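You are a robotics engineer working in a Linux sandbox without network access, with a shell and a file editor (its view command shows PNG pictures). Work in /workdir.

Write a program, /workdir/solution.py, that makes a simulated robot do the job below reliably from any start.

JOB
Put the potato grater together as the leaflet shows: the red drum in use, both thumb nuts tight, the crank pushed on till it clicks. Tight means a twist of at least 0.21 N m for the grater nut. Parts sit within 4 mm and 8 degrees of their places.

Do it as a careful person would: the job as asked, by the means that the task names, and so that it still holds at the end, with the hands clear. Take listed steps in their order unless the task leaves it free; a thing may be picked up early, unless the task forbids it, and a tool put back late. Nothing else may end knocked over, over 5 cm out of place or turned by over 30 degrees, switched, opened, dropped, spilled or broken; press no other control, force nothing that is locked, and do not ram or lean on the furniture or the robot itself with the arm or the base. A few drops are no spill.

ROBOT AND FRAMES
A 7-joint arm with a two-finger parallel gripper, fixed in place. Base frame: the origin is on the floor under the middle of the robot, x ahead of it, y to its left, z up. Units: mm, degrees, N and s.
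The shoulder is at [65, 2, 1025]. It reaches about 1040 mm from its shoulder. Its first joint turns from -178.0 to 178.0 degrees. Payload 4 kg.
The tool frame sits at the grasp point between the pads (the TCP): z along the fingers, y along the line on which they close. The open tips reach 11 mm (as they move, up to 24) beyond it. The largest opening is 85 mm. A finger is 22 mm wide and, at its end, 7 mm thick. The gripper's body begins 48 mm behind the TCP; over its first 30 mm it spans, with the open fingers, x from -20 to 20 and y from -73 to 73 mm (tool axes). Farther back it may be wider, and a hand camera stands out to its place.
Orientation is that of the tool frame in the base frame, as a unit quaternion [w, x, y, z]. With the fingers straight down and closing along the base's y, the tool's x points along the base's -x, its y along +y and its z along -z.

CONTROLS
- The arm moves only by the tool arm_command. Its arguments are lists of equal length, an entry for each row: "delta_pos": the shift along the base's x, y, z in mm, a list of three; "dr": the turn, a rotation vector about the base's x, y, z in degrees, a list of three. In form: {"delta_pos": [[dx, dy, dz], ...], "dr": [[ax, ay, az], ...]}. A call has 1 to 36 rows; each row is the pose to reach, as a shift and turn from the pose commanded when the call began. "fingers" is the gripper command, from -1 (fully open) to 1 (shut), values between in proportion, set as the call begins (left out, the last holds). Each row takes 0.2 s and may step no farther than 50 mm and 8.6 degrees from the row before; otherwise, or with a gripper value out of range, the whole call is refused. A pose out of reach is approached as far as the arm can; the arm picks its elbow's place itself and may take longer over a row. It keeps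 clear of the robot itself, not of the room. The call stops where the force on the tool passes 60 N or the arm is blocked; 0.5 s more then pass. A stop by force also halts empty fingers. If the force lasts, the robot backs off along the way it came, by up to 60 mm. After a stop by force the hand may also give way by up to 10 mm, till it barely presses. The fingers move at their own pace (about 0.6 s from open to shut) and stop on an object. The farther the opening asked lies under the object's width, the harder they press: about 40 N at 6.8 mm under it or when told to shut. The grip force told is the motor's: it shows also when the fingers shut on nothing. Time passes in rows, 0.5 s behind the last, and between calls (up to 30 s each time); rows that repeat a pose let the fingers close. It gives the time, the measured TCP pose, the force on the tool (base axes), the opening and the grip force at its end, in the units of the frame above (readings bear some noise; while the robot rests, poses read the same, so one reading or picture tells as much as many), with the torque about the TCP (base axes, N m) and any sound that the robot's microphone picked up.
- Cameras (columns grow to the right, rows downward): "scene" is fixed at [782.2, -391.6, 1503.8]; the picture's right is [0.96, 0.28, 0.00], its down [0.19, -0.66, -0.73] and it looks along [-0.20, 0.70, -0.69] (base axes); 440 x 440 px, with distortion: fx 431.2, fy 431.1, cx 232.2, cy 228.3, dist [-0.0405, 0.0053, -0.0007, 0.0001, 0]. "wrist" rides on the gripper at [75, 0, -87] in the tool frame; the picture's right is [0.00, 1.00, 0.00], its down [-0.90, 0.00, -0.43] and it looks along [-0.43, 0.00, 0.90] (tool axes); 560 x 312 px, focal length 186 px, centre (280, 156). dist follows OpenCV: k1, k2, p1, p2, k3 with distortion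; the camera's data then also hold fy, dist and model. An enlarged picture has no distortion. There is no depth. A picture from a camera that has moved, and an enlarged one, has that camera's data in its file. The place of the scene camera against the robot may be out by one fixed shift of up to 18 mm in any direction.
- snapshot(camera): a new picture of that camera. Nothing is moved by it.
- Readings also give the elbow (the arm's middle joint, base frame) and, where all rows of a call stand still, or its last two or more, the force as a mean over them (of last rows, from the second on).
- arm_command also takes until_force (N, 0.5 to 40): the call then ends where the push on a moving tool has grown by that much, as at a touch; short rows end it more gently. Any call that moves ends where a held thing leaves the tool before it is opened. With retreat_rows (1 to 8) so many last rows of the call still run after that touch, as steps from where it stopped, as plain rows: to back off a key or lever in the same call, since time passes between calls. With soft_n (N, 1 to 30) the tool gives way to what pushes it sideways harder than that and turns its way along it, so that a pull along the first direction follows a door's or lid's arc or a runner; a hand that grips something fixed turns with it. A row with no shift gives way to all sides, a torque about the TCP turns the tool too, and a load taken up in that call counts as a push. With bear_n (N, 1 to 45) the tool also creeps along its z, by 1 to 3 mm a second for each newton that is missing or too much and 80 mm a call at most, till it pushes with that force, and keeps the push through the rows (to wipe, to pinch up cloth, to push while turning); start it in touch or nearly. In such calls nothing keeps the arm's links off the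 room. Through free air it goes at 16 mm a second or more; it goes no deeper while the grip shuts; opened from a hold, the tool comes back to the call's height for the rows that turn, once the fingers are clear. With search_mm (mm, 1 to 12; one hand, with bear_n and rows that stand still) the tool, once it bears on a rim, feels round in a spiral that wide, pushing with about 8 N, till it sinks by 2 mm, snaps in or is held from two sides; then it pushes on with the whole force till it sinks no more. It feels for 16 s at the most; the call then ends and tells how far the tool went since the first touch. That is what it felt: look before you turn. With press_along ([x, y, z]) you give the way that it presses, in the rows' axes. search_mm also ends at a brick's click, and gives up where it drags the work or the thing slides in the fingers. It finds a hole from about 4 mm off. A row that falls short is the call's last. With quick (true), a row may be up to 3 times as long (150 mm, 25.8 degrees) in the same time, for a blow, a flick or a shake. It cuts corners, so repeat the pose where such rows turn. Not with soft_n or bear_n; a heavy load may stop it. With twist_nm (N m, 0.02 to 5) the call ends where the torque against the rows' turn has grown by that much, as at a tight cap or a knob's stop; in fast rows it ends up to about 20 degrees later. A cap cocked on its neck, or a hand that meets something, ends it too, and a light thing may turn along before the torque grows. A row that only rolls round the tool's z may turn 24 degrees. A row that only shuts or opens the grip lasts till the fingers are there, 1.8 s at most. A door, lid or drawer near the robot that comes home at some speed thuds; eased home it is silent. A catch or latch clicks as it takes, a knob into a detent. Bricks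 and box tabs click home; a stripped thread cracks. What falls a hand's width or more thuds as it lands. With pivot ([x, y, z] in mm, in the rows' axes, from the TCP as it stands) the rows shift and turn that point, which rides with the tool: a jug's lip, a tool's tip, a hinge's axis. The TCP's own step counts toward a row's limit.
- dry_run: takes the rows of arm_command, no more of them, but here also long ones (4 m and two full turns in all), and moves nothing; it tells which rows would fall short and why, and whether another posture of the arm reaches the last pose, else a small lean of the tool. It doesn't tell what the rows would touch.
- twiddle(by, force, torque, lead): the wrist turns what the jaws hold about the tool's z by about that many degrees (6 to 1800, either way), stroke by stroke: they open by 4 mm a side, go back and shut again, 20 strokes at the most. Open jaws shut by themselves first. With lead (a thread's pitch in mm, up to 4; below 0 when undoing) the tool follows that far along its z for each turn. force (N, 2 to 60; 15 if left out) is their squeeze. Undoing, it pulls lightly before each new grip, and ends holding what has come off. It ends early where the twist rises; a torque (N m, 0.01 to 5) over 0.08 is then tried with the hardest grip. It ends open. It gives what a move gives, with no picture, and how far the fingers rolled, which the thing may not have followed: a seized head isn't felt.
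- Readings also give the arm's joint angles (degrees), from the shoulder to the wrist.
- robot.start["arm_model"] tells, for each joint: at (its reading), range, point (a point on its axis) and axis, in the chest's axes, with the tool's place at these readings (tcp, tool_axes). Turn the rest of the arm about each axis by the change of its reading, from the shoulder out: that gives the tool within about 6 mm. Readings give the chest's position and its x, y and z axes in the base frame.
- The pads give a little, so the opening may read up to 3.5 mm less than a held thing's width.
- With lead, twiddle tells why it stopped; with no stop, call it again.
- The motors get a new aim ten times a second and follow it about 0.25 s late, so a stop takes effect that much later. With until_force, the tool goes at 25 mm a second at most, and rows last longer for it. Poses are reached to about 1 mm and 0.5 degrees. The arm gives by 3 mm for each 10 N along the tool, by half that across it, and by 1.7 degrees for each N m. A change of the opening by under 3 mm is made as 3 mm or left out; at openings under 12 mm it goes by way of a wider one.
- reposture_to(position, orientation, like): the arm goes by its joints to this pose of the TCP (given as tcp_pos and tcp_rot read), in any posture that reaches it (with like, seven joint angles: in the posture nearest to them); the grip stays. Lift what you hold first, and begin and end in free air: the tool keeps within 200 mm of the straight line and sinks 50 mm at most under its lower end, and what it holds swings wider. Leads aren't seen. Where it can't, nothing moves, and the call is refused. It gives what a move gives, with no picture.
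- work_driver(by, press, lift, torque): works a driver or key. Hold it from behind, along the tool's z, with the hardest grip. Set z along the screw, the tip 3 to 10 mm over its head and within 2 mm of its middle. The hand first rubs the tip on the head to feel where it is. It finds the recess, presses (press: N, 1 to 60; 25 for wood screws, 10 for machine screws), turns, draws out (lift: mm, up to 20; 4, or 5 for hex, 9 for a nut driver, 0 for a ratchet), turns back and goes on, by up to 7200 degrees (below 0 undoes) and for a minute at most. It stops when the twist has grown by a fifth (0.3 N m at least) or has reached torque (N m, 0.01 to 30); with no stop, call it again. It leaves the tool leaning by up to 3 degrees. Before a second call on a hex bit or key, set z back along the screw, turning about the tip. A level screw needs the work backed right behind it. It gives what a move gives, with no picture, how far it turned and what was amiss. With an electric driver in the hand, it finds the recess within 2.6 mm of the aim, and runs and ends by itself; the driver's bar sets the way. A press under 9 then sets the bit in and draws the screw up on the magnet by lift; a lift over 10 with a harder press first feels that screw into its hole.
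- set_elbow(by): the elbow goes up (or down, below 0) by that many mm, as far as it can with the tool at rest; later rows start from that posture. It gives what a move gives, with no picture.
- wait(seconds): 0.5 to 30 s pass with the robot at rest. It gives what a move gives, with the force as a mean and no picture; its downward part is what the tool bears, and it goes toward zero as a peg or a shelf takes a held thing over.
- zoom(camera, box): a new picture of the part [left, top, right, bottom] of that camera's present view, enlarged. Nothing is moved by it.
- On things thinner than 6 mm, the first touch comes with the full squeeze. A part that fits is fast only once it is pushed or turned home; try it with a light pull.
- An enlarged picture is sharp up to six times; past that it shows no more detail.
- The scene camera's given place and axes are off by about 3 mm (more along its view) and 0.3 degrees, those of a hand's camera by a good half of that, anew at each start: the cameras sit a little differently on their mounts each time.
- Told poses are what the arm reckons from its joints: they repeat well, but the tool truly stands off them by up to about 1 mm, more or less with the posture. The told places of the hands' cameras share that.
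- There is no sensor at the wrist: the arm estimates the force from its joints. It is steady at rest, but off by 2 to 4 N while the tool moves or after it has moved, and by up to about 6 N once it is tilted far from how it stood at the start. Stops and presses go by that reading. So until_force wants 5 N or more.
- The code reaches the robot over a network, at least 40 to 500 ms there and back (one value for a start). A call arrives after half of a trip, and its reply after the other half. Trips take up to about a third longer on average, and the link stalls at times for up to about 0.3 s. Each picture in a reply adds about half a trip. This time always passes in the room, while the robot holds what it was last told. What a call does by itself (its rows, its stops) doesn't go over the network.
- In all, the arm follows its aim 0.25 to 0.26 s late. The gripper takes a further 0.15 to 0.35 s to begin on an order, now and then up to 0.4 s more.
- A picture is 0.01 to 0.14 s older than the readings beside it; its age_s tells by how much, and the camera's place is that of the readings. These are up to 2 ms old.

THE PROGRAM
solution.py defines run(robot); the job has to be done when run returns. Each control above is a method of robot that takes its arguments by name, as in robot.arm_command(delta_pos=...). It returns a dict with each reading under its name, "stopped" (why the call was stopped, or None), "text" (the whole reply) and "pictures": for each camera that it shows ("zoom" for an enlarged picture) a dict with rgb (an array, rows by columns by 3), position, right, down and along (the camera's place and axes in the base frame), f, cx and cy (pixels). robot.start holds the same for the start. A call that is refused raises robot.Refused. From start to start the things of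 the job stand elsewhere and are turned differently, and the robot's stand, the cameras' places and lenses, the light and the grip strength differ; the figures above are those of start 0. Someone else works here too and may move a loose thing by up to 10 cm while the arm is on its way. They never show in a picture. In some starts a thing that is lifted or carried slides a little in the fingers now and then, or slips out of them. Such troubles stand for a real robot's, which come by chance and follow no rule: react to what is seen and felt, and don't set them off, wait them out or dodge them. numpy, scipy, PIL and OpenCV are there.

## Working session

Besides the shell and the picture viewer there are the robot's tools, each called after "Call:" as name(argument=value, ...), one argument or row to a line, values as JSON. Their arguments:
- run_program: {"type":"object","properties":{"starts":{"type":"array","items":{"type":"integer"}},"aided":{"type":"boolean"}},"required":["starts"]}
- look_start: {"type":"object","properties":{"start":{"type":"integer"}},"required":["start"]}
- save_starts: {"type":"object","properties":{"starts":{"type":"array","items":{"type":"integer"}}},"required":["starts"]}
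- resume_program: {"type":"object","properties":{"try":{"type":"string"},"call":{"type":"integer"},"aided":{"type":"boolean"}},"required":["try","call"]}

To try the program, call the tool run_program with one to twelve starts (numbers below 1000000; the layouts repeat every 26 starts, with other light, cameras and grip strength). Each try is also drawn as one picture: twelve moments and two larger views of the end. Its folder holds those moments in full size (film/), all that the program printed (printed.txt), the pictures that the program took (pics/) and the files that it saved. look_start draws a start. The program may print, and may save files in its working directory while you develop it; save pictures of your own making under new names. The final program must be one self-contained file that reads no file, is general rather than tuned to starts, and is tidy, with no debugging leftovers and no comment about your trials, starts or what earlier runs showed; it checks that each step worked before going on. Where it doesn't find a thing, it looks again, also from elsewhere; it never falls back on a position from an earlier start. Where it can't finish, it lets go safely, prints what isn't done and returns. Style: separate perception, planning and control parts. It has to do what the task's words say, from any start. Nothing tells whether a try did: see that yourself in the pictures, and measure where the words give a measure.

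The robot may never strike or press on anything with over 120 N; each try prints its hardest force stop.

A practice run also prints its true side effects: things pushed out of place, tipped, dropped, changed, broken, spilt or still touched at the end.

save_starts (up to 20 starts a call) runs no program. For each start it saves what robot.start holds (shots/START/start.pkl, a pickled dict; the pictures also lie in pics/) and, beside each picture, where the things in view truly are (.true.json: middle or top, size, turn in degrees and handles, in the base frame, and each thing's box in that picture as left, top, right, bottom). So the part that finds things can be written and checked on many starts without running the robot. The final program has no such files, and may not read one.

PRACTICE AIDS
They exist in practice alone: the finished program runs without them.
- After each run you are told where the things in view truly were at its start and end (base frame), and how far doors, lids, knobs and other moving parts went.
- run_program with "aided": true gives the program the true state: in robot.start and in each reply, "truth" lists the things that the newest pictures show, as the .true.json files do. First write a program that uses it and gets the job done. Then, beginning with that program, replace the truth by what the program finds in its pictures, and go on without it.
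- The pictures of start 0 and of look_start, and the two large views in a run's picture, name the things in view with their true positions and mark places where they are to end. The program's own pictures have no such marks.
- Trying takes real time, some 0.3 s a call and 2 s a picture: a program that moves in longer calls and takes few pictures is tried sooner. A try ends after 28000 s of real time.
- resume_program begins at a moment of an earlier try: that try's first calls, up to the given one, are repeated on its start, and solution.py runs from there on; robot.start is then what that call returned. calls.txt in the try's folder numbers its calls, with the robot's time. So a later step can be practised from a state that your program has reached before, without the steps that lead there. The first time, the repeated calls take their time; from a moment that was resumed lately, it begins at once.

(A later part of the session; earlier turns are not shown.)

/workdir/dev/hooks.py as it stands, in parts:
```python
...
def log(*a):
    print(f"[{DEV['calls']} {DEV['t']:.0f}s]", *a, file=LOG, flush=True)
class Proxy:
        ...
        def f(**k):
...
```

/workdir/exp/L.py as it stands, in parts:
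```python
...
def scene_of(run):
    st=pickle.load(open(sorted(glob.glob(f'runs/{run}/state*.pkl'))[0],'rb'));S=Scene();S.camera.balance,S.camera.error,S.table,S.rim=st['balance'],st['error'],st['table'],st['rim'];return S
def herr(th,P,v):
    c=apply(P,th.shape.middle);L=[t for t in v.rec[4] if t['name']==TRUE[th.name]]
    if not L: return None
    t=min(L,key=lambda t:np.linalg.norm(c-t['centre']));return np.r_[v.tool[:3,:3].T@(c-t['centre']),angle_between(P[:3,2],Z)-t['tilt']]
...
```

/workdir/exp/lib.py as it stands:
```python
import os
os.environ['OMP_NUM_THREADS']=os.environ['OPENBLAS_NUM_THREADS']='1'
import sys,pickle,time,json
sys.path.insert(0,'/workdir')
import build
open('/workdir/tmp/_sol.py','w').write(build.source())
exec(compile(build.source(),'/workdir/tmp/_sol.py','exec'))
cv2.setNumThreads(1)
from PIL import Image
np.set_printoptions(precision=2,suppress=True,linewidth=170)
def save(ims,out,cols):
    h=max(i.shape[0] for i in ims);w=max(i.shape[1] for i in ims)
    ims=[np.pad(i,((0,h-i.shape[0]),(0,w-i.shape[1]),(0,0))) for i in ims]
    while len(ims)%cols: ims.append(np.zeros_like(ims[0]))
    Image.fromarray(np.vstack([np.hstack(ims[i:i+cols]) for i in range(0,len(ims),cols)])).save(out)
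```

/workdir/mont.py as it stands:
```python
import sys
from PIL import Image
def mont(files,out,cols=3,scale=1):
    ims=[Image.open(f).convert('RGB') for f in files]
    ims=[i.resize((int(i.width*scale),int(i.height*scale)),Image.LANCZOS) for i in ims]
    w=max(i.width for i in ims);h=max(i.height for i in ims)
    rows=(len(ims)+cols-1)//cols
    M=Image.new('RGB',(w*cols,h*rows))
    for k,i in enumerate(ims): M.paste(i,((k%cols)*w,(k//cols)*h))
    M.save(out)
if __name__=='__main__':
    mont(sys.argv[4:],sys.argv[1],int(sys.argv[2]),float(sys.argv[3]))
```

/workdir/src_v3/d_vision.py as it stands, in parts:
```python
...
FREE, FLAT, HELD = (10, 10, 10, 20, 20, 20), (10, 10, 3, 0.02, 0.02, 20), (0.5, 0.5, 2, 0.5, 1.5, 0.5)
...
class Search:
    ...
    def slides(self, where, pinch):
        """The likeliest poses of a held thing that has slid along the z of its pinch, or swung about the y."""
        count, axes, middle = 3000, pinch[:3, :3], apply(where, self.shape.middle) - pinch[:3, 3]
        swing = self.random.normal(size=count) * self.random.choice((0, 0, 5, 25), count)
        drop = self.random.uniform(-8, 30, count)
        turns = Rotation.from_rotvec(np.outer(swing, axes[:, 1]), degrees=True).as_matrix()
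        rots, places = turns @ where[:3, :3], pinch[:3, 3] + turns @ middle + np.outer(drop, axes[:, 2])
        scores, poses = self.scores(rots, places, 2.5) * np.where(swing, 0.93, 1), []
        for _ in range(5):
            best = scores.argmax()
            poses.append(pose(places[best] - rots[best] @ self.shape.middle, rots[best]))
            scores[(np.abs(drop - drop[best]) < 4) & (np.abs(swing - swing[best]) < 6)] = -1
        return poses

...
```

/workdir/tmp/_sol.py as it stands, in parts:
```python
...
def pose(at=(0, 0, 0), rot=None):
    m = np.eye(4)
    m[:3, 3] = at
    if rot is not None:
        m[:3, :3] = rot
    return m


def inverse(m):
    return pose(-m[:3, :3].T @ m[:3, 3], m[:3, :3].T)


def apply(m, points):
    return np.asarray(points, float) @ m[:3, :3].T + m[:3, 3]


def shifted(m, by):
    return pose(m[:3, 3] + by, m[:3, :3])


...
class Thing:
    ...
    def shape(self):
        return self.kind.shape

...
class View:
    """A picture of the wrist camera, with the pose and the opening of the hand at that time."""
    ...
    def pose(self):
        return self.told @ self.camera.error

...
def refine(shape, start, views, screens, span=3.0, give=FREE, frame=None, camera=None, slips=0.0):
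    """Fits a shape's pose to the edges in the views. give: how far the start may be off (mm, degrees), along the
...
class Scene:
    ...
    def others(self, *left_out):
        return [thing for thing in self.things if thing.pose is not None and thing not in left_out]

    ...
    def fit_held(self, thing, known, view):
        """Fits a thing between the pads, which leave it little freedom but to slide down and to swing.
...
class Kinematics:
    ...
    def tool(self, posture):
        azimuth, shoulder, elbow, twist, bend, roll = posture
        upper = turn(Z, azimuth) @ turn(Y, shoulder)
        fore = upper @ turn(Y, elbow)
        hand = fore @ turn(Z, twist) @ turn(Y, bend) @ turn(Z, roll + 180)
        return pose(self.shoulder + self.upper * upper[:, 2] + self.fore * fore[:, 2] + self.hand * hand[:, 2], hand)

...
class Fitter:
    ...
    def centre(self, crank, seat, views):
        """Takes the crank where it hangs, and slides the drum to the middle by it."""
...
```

```bash
cd /workdir && export OMP_NUM_THREADS=1 && time python3 exp/h3.py "block,pusher,blue drum,yellow drum,red drum,plate,chute,nut,crank,brush" "020_*" | cut -c1-130
```

```text
020_start0 96 plate SLID q0.84 e0.78 c0.93 s4.1 [ 0.7  0.5 -2.4  1.3] -0.3
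020_start0 250 red drum  q0.63 e0.54 c0.81 s5.3 [-1.2 -0.7 -2.4  1. ] 0
020_start0 286 block  q0.53 e0.48 c0.62 s2.1 [ 1.4  0.4 -3.4  0.9] 0.2
020_start0 288 block SLID q0.68 e0.82 c0.70 s1.5 [-0.5  1.4 -2.   7.7] 0.2
020_start0 292 block SLID q0.72 e0.82 c0.81 s1.5 [-0.7  0.9 -1.2  6.9] 0.2
020_start0 294 block  q0.73 e0.84 c0.80 s1.5 [-1.3  1.2 -0.5  6.8] -0.4
020_start0 622 pusher SLID q0.70 e0.64 c0.81 s4.3 [-2.3  1.3  2.9  4.7] -0.2
020_start0 624 pusher  q0.71 e0.69 c0.74 s5.1 [ 1.3  1.  -2.6  0.4] 0.6
020_start0 629 pusher  q0.70 e0.68 c0.75 s5.2 [ 0.6  0.8 -2.3  0.2] 0.6
020_start0 632 pusher  q0.70 e0.63 c0.84 s4.3 [-3.3  0.8  2.6  4.5] 0.4
020_start0 776 yellow drum SLID q0.84 e0.79 c0.91 s6.0 [-0.3  0.6 -2.3  0.1] 0
020_start1 92 plate  q0.74 e0.67 c0.88 s4.1 [-0.1  0.4 -4.   0.6] 0.1
020_start28 193 red drum  q0.65 e0.61 c0.73 s5.1 [-2.3 -0.7 -0.4  0.1] 0
020_start3 94 plate SLID q0.82 e0.82 c0.80 s4.0 [ 0.8 -0.3 -2.5  1. ] 0.2
020_start3 201 red drum  q0.63 e0.55 c0.80 s5.2 [-2.6 -0.6 -0.2  0.8] 0
020_start3 204 red drum  q0.59 e0.52 c0.73 s4.7 [-2.4 -0.6  0.9  0.7] 0
020_start3 672 yellow drum SLID q0.84 e0.83 c0.87 s3.8 [ 0.6  0.6 -2.3  0.8] 0
020_start3 675 yellow drum  q0.85 e0.84 c0.87 s3.8 [ 0.8  0.3 -2.2  0.1] 0
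020_start30 91 plate  q0.76 e0.70 c0.85 s3.4 [-2.3 -0.7 -4.6  0.1] -0.5
020_start30 94 plate  q0.75 e0.71 c0.82 s3.5 [-2.1 -0.4 -3.9  1.8] -0.5
020_start30 280 block  q0.61 e0.61 c0.62 s7.2 [-0.4 -0.2 -2.4  1.8] -0.5
020_start30 314 block SLID q0.72 e0.73 c0.71 s7.0 [ 3.2  1.4 -6.4  0.3] -1.1
020_start30 317 block  q0.64 e0.69 c0.55 s7.0 [ 4.3  2.  -5.4  0.6] -1.1
020_start30 319 block  q0.65 e0.75 c0.47 s7.1 [ 3.8  1.9 -5.4  0.1] -1.1
020_start30 451 nut  q0.80 e0.84 c0.73 s7.6 [-1.1  1.5 -2.3  0.3] 0
020_start30 525 blue drum SLID q0.56 e0.45 c0.76 s4.8 [-1.3  0.8 -8.4  1.8] 0
020_start30 576 crank  q0.83 e0.83 c0.84 s2.0 [0.2 2.3 0.4 0.4] 0
020_start30 581 crank  q0.75 e0.72 c0.84 s1.9 [0.6 2.3 0.1 0.1] 0
020_start30 619 crank  q0.87 e0.87 c0.86 s2.0 [0.5 2.4 0.2 0.3] 0
020_start34 275 red drum SLID q0.65 e0.60 c0.73 s6.5 [-3.7 -0.3  0.4  0.1] 0
020_start34 305 red drum  q0.73 e0.73 c0.75 s4.6 [-0.  -0.2 -2.6  2.5] 0
020_start34 336 block  q0.50 e0.73 c0.06 s6.1 [ 1.3  0.3 -2.8  0.8] -0.4
020_start34 339 block  q0.50 e0.75 c0.05 s6.1 [ 0.7 -0.1 -2.6  0.6] -0.5
020_start34 399 block SLID q0.56 e0.62 c0.46 s4.1 [ 1.6  0.  -7.3 24.1] -0.0
020_start34 411 block  q0.60 e0.67 c0.48 s4.0 [ 1.4 -0.3 -7.1 24.3] 0.0
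020_start38 557 block  q0.71 e0.69 c0.76 s6.4 [ 2.3  0.1 -1.6  4.5] -0.2
020_start38 559 block  q0.71 e0.69 c0.76 s6.4 [ 2.1 -0.6 -1.5  4.8] 0.3
020_start38 610 block  q0.59 e0.61 c0.55 s7.3 [-4.9 -0.5  3.1 27.3] 0.4
020_start38 612 block  q0.64 e0.60 c0.72 s7.1 [-5.6 -0.1  3.7 23.9] 0
020_start38 615 block SLID q0.69 e0.70 c0.67 s7.2 [-8.8  0.4 16.  23.9] 0
020_start38 620 block  q0.66 e0.63 c0.70 s7.3 [-9.5 -0.  16.6 23.9] 0
020_start38 623 block  q0.68 e0.66 c0.72 s7.2 [-9.5  0.3 16.4 23.8] 0
020_start38 626 block  q0.66 e0.66 c0.67 s7.2 [-9.5 -0.2 16.7 23.8] 0
020_start38 1014 blue drum SLID q0.77 e0.71 c0.87 s2.2 [-5.3  0.2  7.4  0.4] 0
020_start38 1016 blue drum  q0.67 e0.80 c0.42 s2.2 [-5.1  0.1  8.1  0.7] 0
020_start38 1019 blue drum  q0.69 e0.81 c0.47 s2.2 [-4.6 -0.6  7.8  0.7] 0
020_start38 1028 blue drum  q0.65 e0.76 c0.44 s2.2 [-4.8 -0.1  7.9  0.5] 0
020_start38 1031 blue drum  q0.65 e0.78 c0.42 s2.2 [-4.5  0.2  7.4  0.8] 0
020_start38 1040 blue drum  q0.68 e0.77 c0.52 s2.2 [-4.9 -0.1  7.5  0.6] 0
020_start38 1043 blue drum  q0.69 e0.76 c0.57 s2.2 [-5.   0.5  7.3  0.7] 0
n 419 slid 26 edges 0.786 err med 1.37 >2.5: 44 >4: 23 tilt>4 15 yaw rms 0.26 >2.5 0
real	0m53.187s
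user	0m52.763s
sys	0m0.384s
```

```bash
cd /workdir && export OMP_NUM_THREADS=1 && grep -h "CAL" runs/020_*/log.txt | cut -c1-150; N="block,pusher,blue drum,yellow drum,red drum,plate,chute,nut,crank,brush"; (python3 exp/h3.py "$N" "020_*" "
for HELD in [(0.5,1.5,2,0.5,1.5,0.5),(1,1,2,0.5,1.5,0.5),(1.5,1.5,2,0.5,1.5,0.5)]: print(HELD);replay()
" > tmp/a.txt &  python3 exp/h3.py "$N" "020_*" "
for HELD in [(1,1,1,0.5,1.,0.5),(1,1,2,1,3,1),(0.5,0.5,1,0.5,1,0.5)]: print(HELD);replay()
" > tmp/b.txt; wait); cat tmp/a.txt tmp/b.txt
```

```text
[43 48s] CAL [ 0.5 -0.9  0.7] [0.01, 0.02, 0.11] 741.0700898988256 [549.3 333.3 808.6]
[43 51s] CAL [-0.1 -0.2 -1.1] [-0.0, -0.03, 0.09] 740.0572103156684 [ 384.5 -168.1  807.6]
[42 39s] CAL [0.  0.7 0.9] [-0.06, -0.01, 0.01] 740.6337177114058 [ 339.5 -141.8  808.1]
[43 50s] CAL [-1.  -0.9 -0.8] [0.02, -0.11, 0.03] 741.0929610616762 [ 493.8 -101.1  808.6]
[43 53s] CAL [ 1.2  0.1 -0.6] [-0.03, 0.02, -0.01] 740.7573448868629 [ 459.5 -193.6  808.3]
[43 59s] CAL [-1.2  0.7  1.2] [-0.06, -0.08, 0.03] 741.1188364042338 [529.  313.2 808.6]
[43 60s] CAL [-0.6 -0.8 -0.8] [0.04, -0.04, 0.02] 740.8210350512283 [515.6 180.7 808.3]
(0.5, 1.5, 2, 0.5, 1.5, 0.5)
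n 419 slid 19 edges 0.797 err med 1.37 >2.5: 40 >4: 17 tilt>4 13 yaw rms 0.26 >2.5 0
(1, 1, 2, 0.5, 1.5, 0.5)
n 419 slid 18 edges 0.813 err med 1.34 >2.5: 33 >4: 12 tilt>4 15 yaw rms 0.26 >2.5 0
(1.5, 1.5, 2, 0.5, 1.5, 0.5)
n 419 slid 15 edges 0.813 err med 1.28 >2.5: 31 >4: 12 tilt>4 11 yaw rms 0.25 >2.5 0
(1, 1, 1, 0.5, 1.0, 0.5)
n 419 slid 21 edges 0.795 err med 1.33 >2.5: 44 >4: 19 tilt>4 9 yaw rms 0.26 >2.5 0
(1, 1, 2, 1, 3, 1)
n 419 slid 13 edges 0.817 err med 1.33 >2.5: 34 >4: 11 tilt>4 13 yaw rms 0.26 >2.5 0
(0.5, 0.5, 1, 0.5, 1, 0.5)
n 419 slid 32 edges 0.774 err med 1.38 >2.5: 40 >4: 21 tilt>4 16 yaw rms 0.26 >2.5 0
```

```bash
cd /workdir && export OMP_NUM_THREADS=1 && sed -i 's/drop = self.random.uniform(-8, 30, count)/drop = self.random.uniform(0, 32, count)/' src/d_vision.py && python3 exp/h3.py all "018_*,020_*" "pass"; (python3 exp/h3.py all "018_*,020_*" "
for HELD in [(0.5,0.5,2,0.5,1.5,0.5),(1.5,1.5,2,0.5,1.5,0.5),(1.5,1.5,2,1,2.5,1)]: print(HELD);replay()
" > tmp/a.txt &  python3 exp/h3.py all "018_*,020_*" "
for HELD in [(2,1.5,3,1,1.5,0.5),(1,1,2,1,2,1),(2.5,2.5,2.5,1,2.5,1)]: print(HELD);replay()
" > tmp/b.txt; wait); cat tmp/a.txt tmp/b.txt
```

```text
(0.5, 0.5, 2, 0.5, 1.5, 0.5)
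n 904 slid 29 edges 0.771 err med 1.39 >2.5: 91 >4: 50 tilt>4 19 yaw rms 0.32 >2.5 1
(1.5, 1.5, 2, 0.5, 1.5, 0.5)
n 904 slid 19 edges 0.804 err med 1.29 >2.5: 62 >4: 38 tilt>4 20 yaw rms 0.30 >2.5 0
(1.5, 1.5, 2, 1, 2.5, 1)
n 904 slid 16 edges 0.811 err med 1.30 >2.5: 70 >4: 45 tilt>4 24 yaw rms 0.27 >2.5 0
(2, 1.5, 3, 1, 1.5, 0.5)
n 904 slid 15 edges 0.808 err med 1.29 >2.5: 60 >4: 37 tilt>4 17 yaw rms 0.27 >2.5 0
(1, 1, 2, 1, 2, 1)
n 904 slid 20 edges 0.803 err med 1.32 >2.5: 70 >4: 40 tilt>4 20 yaw rms 0.28 >2.5 0
(2.5, 2.5, 2.5, 1, 2.5, 1)
n 904 slid 17 edges 0.817 err med 1.29 >2.5: 73 >4: 41 tilt>4 18 yaw rms 0.27 >2.5 0
```

```bash
cd /workdir && export OMP_NUM_THREADS=1 && sed -i 's/(0.5, 0.5, 2, 0.5, 1.5, 0.5)$/(2, 1.5, 3, 1, 1.5, 0.5)/' src/d_vision.py && grep -n "HELD" src/*.py
python3 exp/h3.py all "018_*,020_*" | awk '{print $1,$3,$4}' | sort | uniq -c | sort -k1 -n -r | head -12; python3 lg.py 020_start30 548 640 -b | cut -c1-190
```

```text
src/d_vision.py:22:FREE, FLAT, HELD = (10, 10, 10, 20, 20, 20), (10, 10, 3, 0.02, 0.02, 20), (2, 1.5, 3, 1, 1.5, 0.5)
src/e_scene.py:128:            return refine(thing.shape, start, [view], self.others(), 2, HELD + np.r_[np.zeros(5), twists / 3], pinch)
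      8 018_start12 blue drum
      4 018_start11 crank q0.76
      3 018_start12 block q0.88
      3 018_start11 crank q0.78
      2 020_start34 block q0.72
      2 020_start30 dish q0.71
      2 020_start30 crank q0.88
      2 020_start0 red drum
      2 018_start12 brush q0.65
      1 n slid 15
      1 020_start38 dish q0.59
      1 020_start38 block q0.79
== runs/020_start30/log.txt
550  . 4 [442.9 -469.3 822.6] F [2.2 -2.1 1.9] w 0.0 stopped in row 4: the held thing left the tool; the commanded pose is now the measured one
550 SETBACK the crank slipped out
565 square crank 0.0 err[-0.3 -0.9 0.9] t0
565 PLAN crank (crank 6.8 open 23.3 w 5.3 tcp [26.  22.4 17.4]) lean 0 15)
569 grip crank q0.91 e0.89 c0.94 s4.7 moved [0.5 -0.9 -0.2] [-0.2 0.1 0.1] [-259.9 -36.5 20.9] z[-0.96 -0.29 0.0]
569 grip crank q0.84 e0.84 c0.86 s7.6 moved [0.1 -0.4 0.3] [0. 0. 0.] [-259.5 -36. 21.4] z[-0.96 -0.29 0.0]
574 held crank q0.87 e0.91 c0.84 s1.9 moved [-0.2 -0.3 -0.4] [-0. -0. -0.1] err[0.6 -1.6 -0.7] t0
576 held crank q0.83 e0.83 c0.84 s2.0 moved [0. 0.2 -0.6] [-0. 0.3 0.1] err[0.2 2.3 0.4] t-0
577 sight base q0.53 e0.46 c0.67 s5.1 moved [0.2 0.2 -0. ] [-0. -0. -0.] [0.2 -0.2 -0. ] z[-0.0 0.0 1.0]
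577 SETBACK the base is not where it was
581 held crank q0.75 e0.72 c0.84 s1.9 moved [-0.1 -0.3 -0.4] [-0. 0.2 -0.1] err[0.6 2.3 0.1] t0
582 sight base q0.54 e0.48 c0.64 s5.2 moved [-0.7 -0.5 0.2] [-0. 0. -0.1] [-0.7 0.5 0.2] z[0.0 -0.0 1.0]
582 SETBACK the base is not where it was
614 seek_all base q0.65 e0.59 c0.75 s10.2 moved [1.7 0.6 2.1] [-0. 0. 0.1] [1.1 -1.4 2.1] z[0.0 -0.0 1.0]
614 review blue drum q0.57 e0.54 c0.62 s6.4
614 review yellow drum q0.53 e0.52 c0.54 s4.2
614 review brush q0.59 e0.50 c0.75 s2.9
616 held crank q0.79 e0.77 c0.85 s2.0 moved [-0.1 -0.3 -0.2] [-0. 0. -0.1] err[0.7 1.9 0.1] t-0
617 sight base q0.66 e0.65 c0.68 s5.1 moved [-1.3 -0.6 0.1] [-0. 0. 0.1] [-1. 1.1 0.1] z[0.0 -0.0 1.0]
619 held crank q0.87 e0.87 c0.86 s2.0 moved [0. 0.1 -0.2] [0. 0. 0.] err[0.5 2.4 0.2] t-0
620 sight base q0.56 e0.51 c0.65 s4.7 moved [-0.7 -0.5 0.1] [-0. 0. 0.1] [-0.7 0.6 0.1] z[0.0 -0.0 1.0]
622 INSERT crank short -1.9
626  . 3 [462.4 -77.0 841.2] F [0.2 0.3 0.0] w 5.5 heard: snap
638 refit_base base q0.63 e0.61 c0.67 s4.7 moved [0.9 -0.9 -0.2] [-0. 0. 0.4] [-0.6 -1.1 -0.2] z[0.0 -0.0 1.0]
638 INSEAT crank q0.77 e0.73 c0.86 s6.9 [0.3 1.9 1.7] err[-0.7 -0.3 0.7] t0
638 MISFIT crank [1.7 0.8 0.4]
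```

```bash
cd /workdir && python3 mont.py tmp/m.png 2 1.1 runs/020_start30/o577_sight_base.jpg runs/020_start30/o617_sight_base.jpg; grep -h " sight " runs/018_*/log.txt runs/020_*/log.txt | awk '{print $4,$6}' | sed 's/ e/ /' | awk '{print $NF}' | sort -n | awk '{a[NR]=$1} END {print NR,a[1],a[int(NR*.01)],a[int(NR*.03)],a[int(NR*.1)],a[int(NR*.5)]}'
```

```text
513 q0.00 q0.00 q0.47 0.65 0.81
```

View /workdir/tmp/m.png

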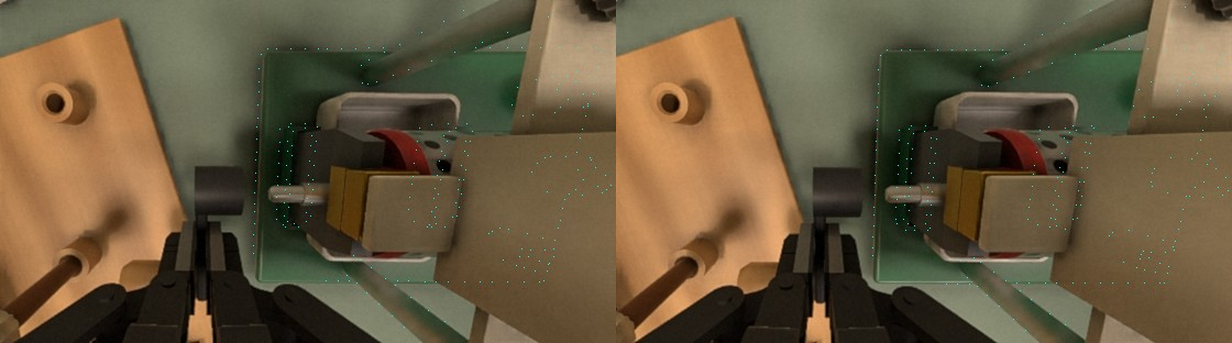

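```bash
cd /workdir && export OMP_NUM_THREADS=1 && cat > exp/g1.py <<'EOF'
# sight on the base: single start against many starts; error of the base shift relative to the held thing's error
exec(open('/workdir/exp/L.py').read())
import re
out=[]
for d in sorted(glob.glob('runs/'+sys.argv[1])):
    run=d.split('/')[-1];S=scene_of(run);H={h[0]:h for h in pickle.load(open(f'{d}/helds.pkl','rb'))};V={r[0]:r for r in pickle.load(open(f'{d}/views.pkl','rb'))}
    for m in re.finditer(r'\[(\d+) \d+s\] sight base',open(d+'/log.txt').read()):
        c=int(m[1])
        if c-1 not in H: continue
        _,k,gripped,poses=H[c-1]
        for t,p in zip(S.things,poses): t.pose=p
        def view(c):
            rec=V[c];v=View(dict(rec[1],rgb=cv2.imdecode(rec[1]['png'],1)),rec[2],rec[3],S.camera);v.rec=rec;return v
        th=S.things[k];hv=view(c-1);v=view(c);hf,_=S.fit_held(th,[inverse(hv.tool)@gripped],hv);e=herr(th,hf.pose,hv)
        if e is None: continue
        e=hv.tool[:3,:3]@e[:3];B=S.base;scr=S.others(B)+[Thing('h',th.kind,hf.pose)];at=apply(hf.pose,th.shape.middle)
        T=[t for t in v.rec[4]+hv.rec[4] if t['name']=='grater base'];off=B.middle-T[0]['centre'] if T else np.zeros(3)
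        fits=[refine(B.shape,shifted(B.pose,v.pose[:3,:2]@s),[v],scr,3,(2,2,1.5,.25,.25,1)) for s in [(0,0)]+[s for s in itertools.product((-3,0,3),repeat=2) if s!=(0,0)]]
        out.append((run,c,th.name,[(f.edges,f.shown,*(apply(f.pose@inverse(B.pose),at)-at+off-e)) for f in fits]))
pickle.dump(out,open(f'tmp/g1_{sys.argv[2]}.pkl','wb'))
EOF
(python3 exp/g1.py "018_*" a & python3 exp/g1.py "020_*" b; wait); python3 - <<'EOF'
import pickle,numpy as np
np.set_printoptions(precision=1,suppress=True)
R=pickle.load(open('/workdir/tmp/g1_a.pkl','rb'))+pickle.load(open('/workdir/tmp/g1_b.pkl','rb'))
for bonus in (9,.1,.05,.02,0):
    E=[];e=[]
    for r in R:
        A=np.array(r[3]);k=(A[:,0]+bonus*(np.arange(9)==0)).argmax();E.append(np.linalg.norm(A[k,2:4]));e.append(A[k,0])
    E=np.array(E);print(bonus,len(E),'xy err med %.2f p90 %.2f >2: %d >3: %d'%(np.median(E),np.percentile(E,90),(E>2).sum(),(E>3).sum()),'edges<.5',(np.array(e)<.5).sum(),'<.6',(np.array(e)<.6).sum())
for r in R:
    A=np.array(r[3]);k=A[:,0].argmax()
    if A[k,0]>A[0,0]+.06 or A[k,0]<.58: print(r[:3],'%.2f'%A[0,0],A[0,1:],'->','%.2f'%A[k,0],A[k,2:])
EOF
```

```text
9 491 xy err med 0.81 p90 1.52 >2: 28 >3: 24 edges<.5 4 <.6 14
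0.1 491 xy err med 0.81 p90 1.53 >2: 29 >3: 25 edges<.5 2 <.6 9
0.05 491 xy err med 0.82 p90 1.53 >2: 29 >3: 25 edges<.5 2 <.6 9
0.02 491 xy err med 0.81 p90 1.53 >2: 29 >3: 25 edges<.5 2 <.6 9
0 491 xy err med 0.82 p90 1.53 >2: 30 >3: 25 edges<.5 2 <.6 9
('018_start0', 572, 'crank') 0.67 [1.3 0.1 0.4 0.7] -> 0.82 [ 1.  -1.4  1.5]
('018_start0', 594, 'crank') 0.16 [  1.1 -15.1  12.9  -4. ] -> 0.27 [-11.2  12.7  -2.9]
('018_start0', 599, 'crank') 0.17 [  1.8 -10.    7.8  -1.8] -> 0.45 [-9.4 11.8 -3.3]
('018_start11', 728, 'brush') 0.57 [ 5.1 -0.1 -4.6  6.6] -> 0.90 [-1.9 -3.1  6.4]
('018_start11', 731, 'brush') 0.53 [ 5.  -0.4 -4.7  7.2] -> 0.90 [-2.3 -3.5  7.2]
('018_start12', 657, 'blue drum') 0.58 [ 4.7  1.2 -8.6  1.4] -> 0.58 [ 1.2 -8.6  1.4]
('018_start12', 660, 'blue drum') 0.57 [ 4.   1.7 -8.7  0.5] -> 0.57 [ 1.7 -8.7  0.5]
('018_start12', 683, 'blue drum') 0.56 [ 3.9  1.5 -9.1  1. ] -> 0.56 [ 1.5 -9.1  1. ]
('018_start12', 721, 'blue drum') 0.56 [4.8 1.1 1.7 0.8] -> 0.56 [1.1 1.7 0.8]
('018_start6', 483, 'crank') 0.68 [ 1.4  1.2 -1.3 -0.1] -> 0.75 [ 0.1  1.4 -1.2]
('020_start30', 577, 'crank') 0.46 [5.1 0.4 1.9 1.9] -> 0.75 [-1.8 -0.3  2. ]
('020_start30', 582, 'crank') 0.48 [ 5.2 -0.6  1.   1.5] -> 0.66 [-3.3 -0.3  1.7]
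('020_start30', 620, 'crank') 0.51 [ 4.7 -1.4  1.4  1.3] -> 0.76 [-2.  -0.1  1.2]
('020_start30', 736, 'blue drum') 0.64 [ 3.9 -0.4 -0.6  0.8] -> 0.75 [-0.3 -0.8  0.1]
```

```bash
cd /workdir; wc -l src/*.py; ls runs | tail -20
```

```text
   294 src/a_geometry.py
   186 src/b_models.py
   184 src/c_kinds.py
   498 src/d_vision.py
   202 src/e_scene.py
   476 src/f_plan.py
    88 src/g_arm.py
   562 src/h_job.py
  2490 total
016_start8
016_start9
017_start9
018_start0
018_start10
018_start11
018_start12
018_start6
018_start7
018_start8
019_start6
020_start0
020_start1
020_start28
020_start3
020_start30
020_start34
020_start38
021_start38
022_start38
```

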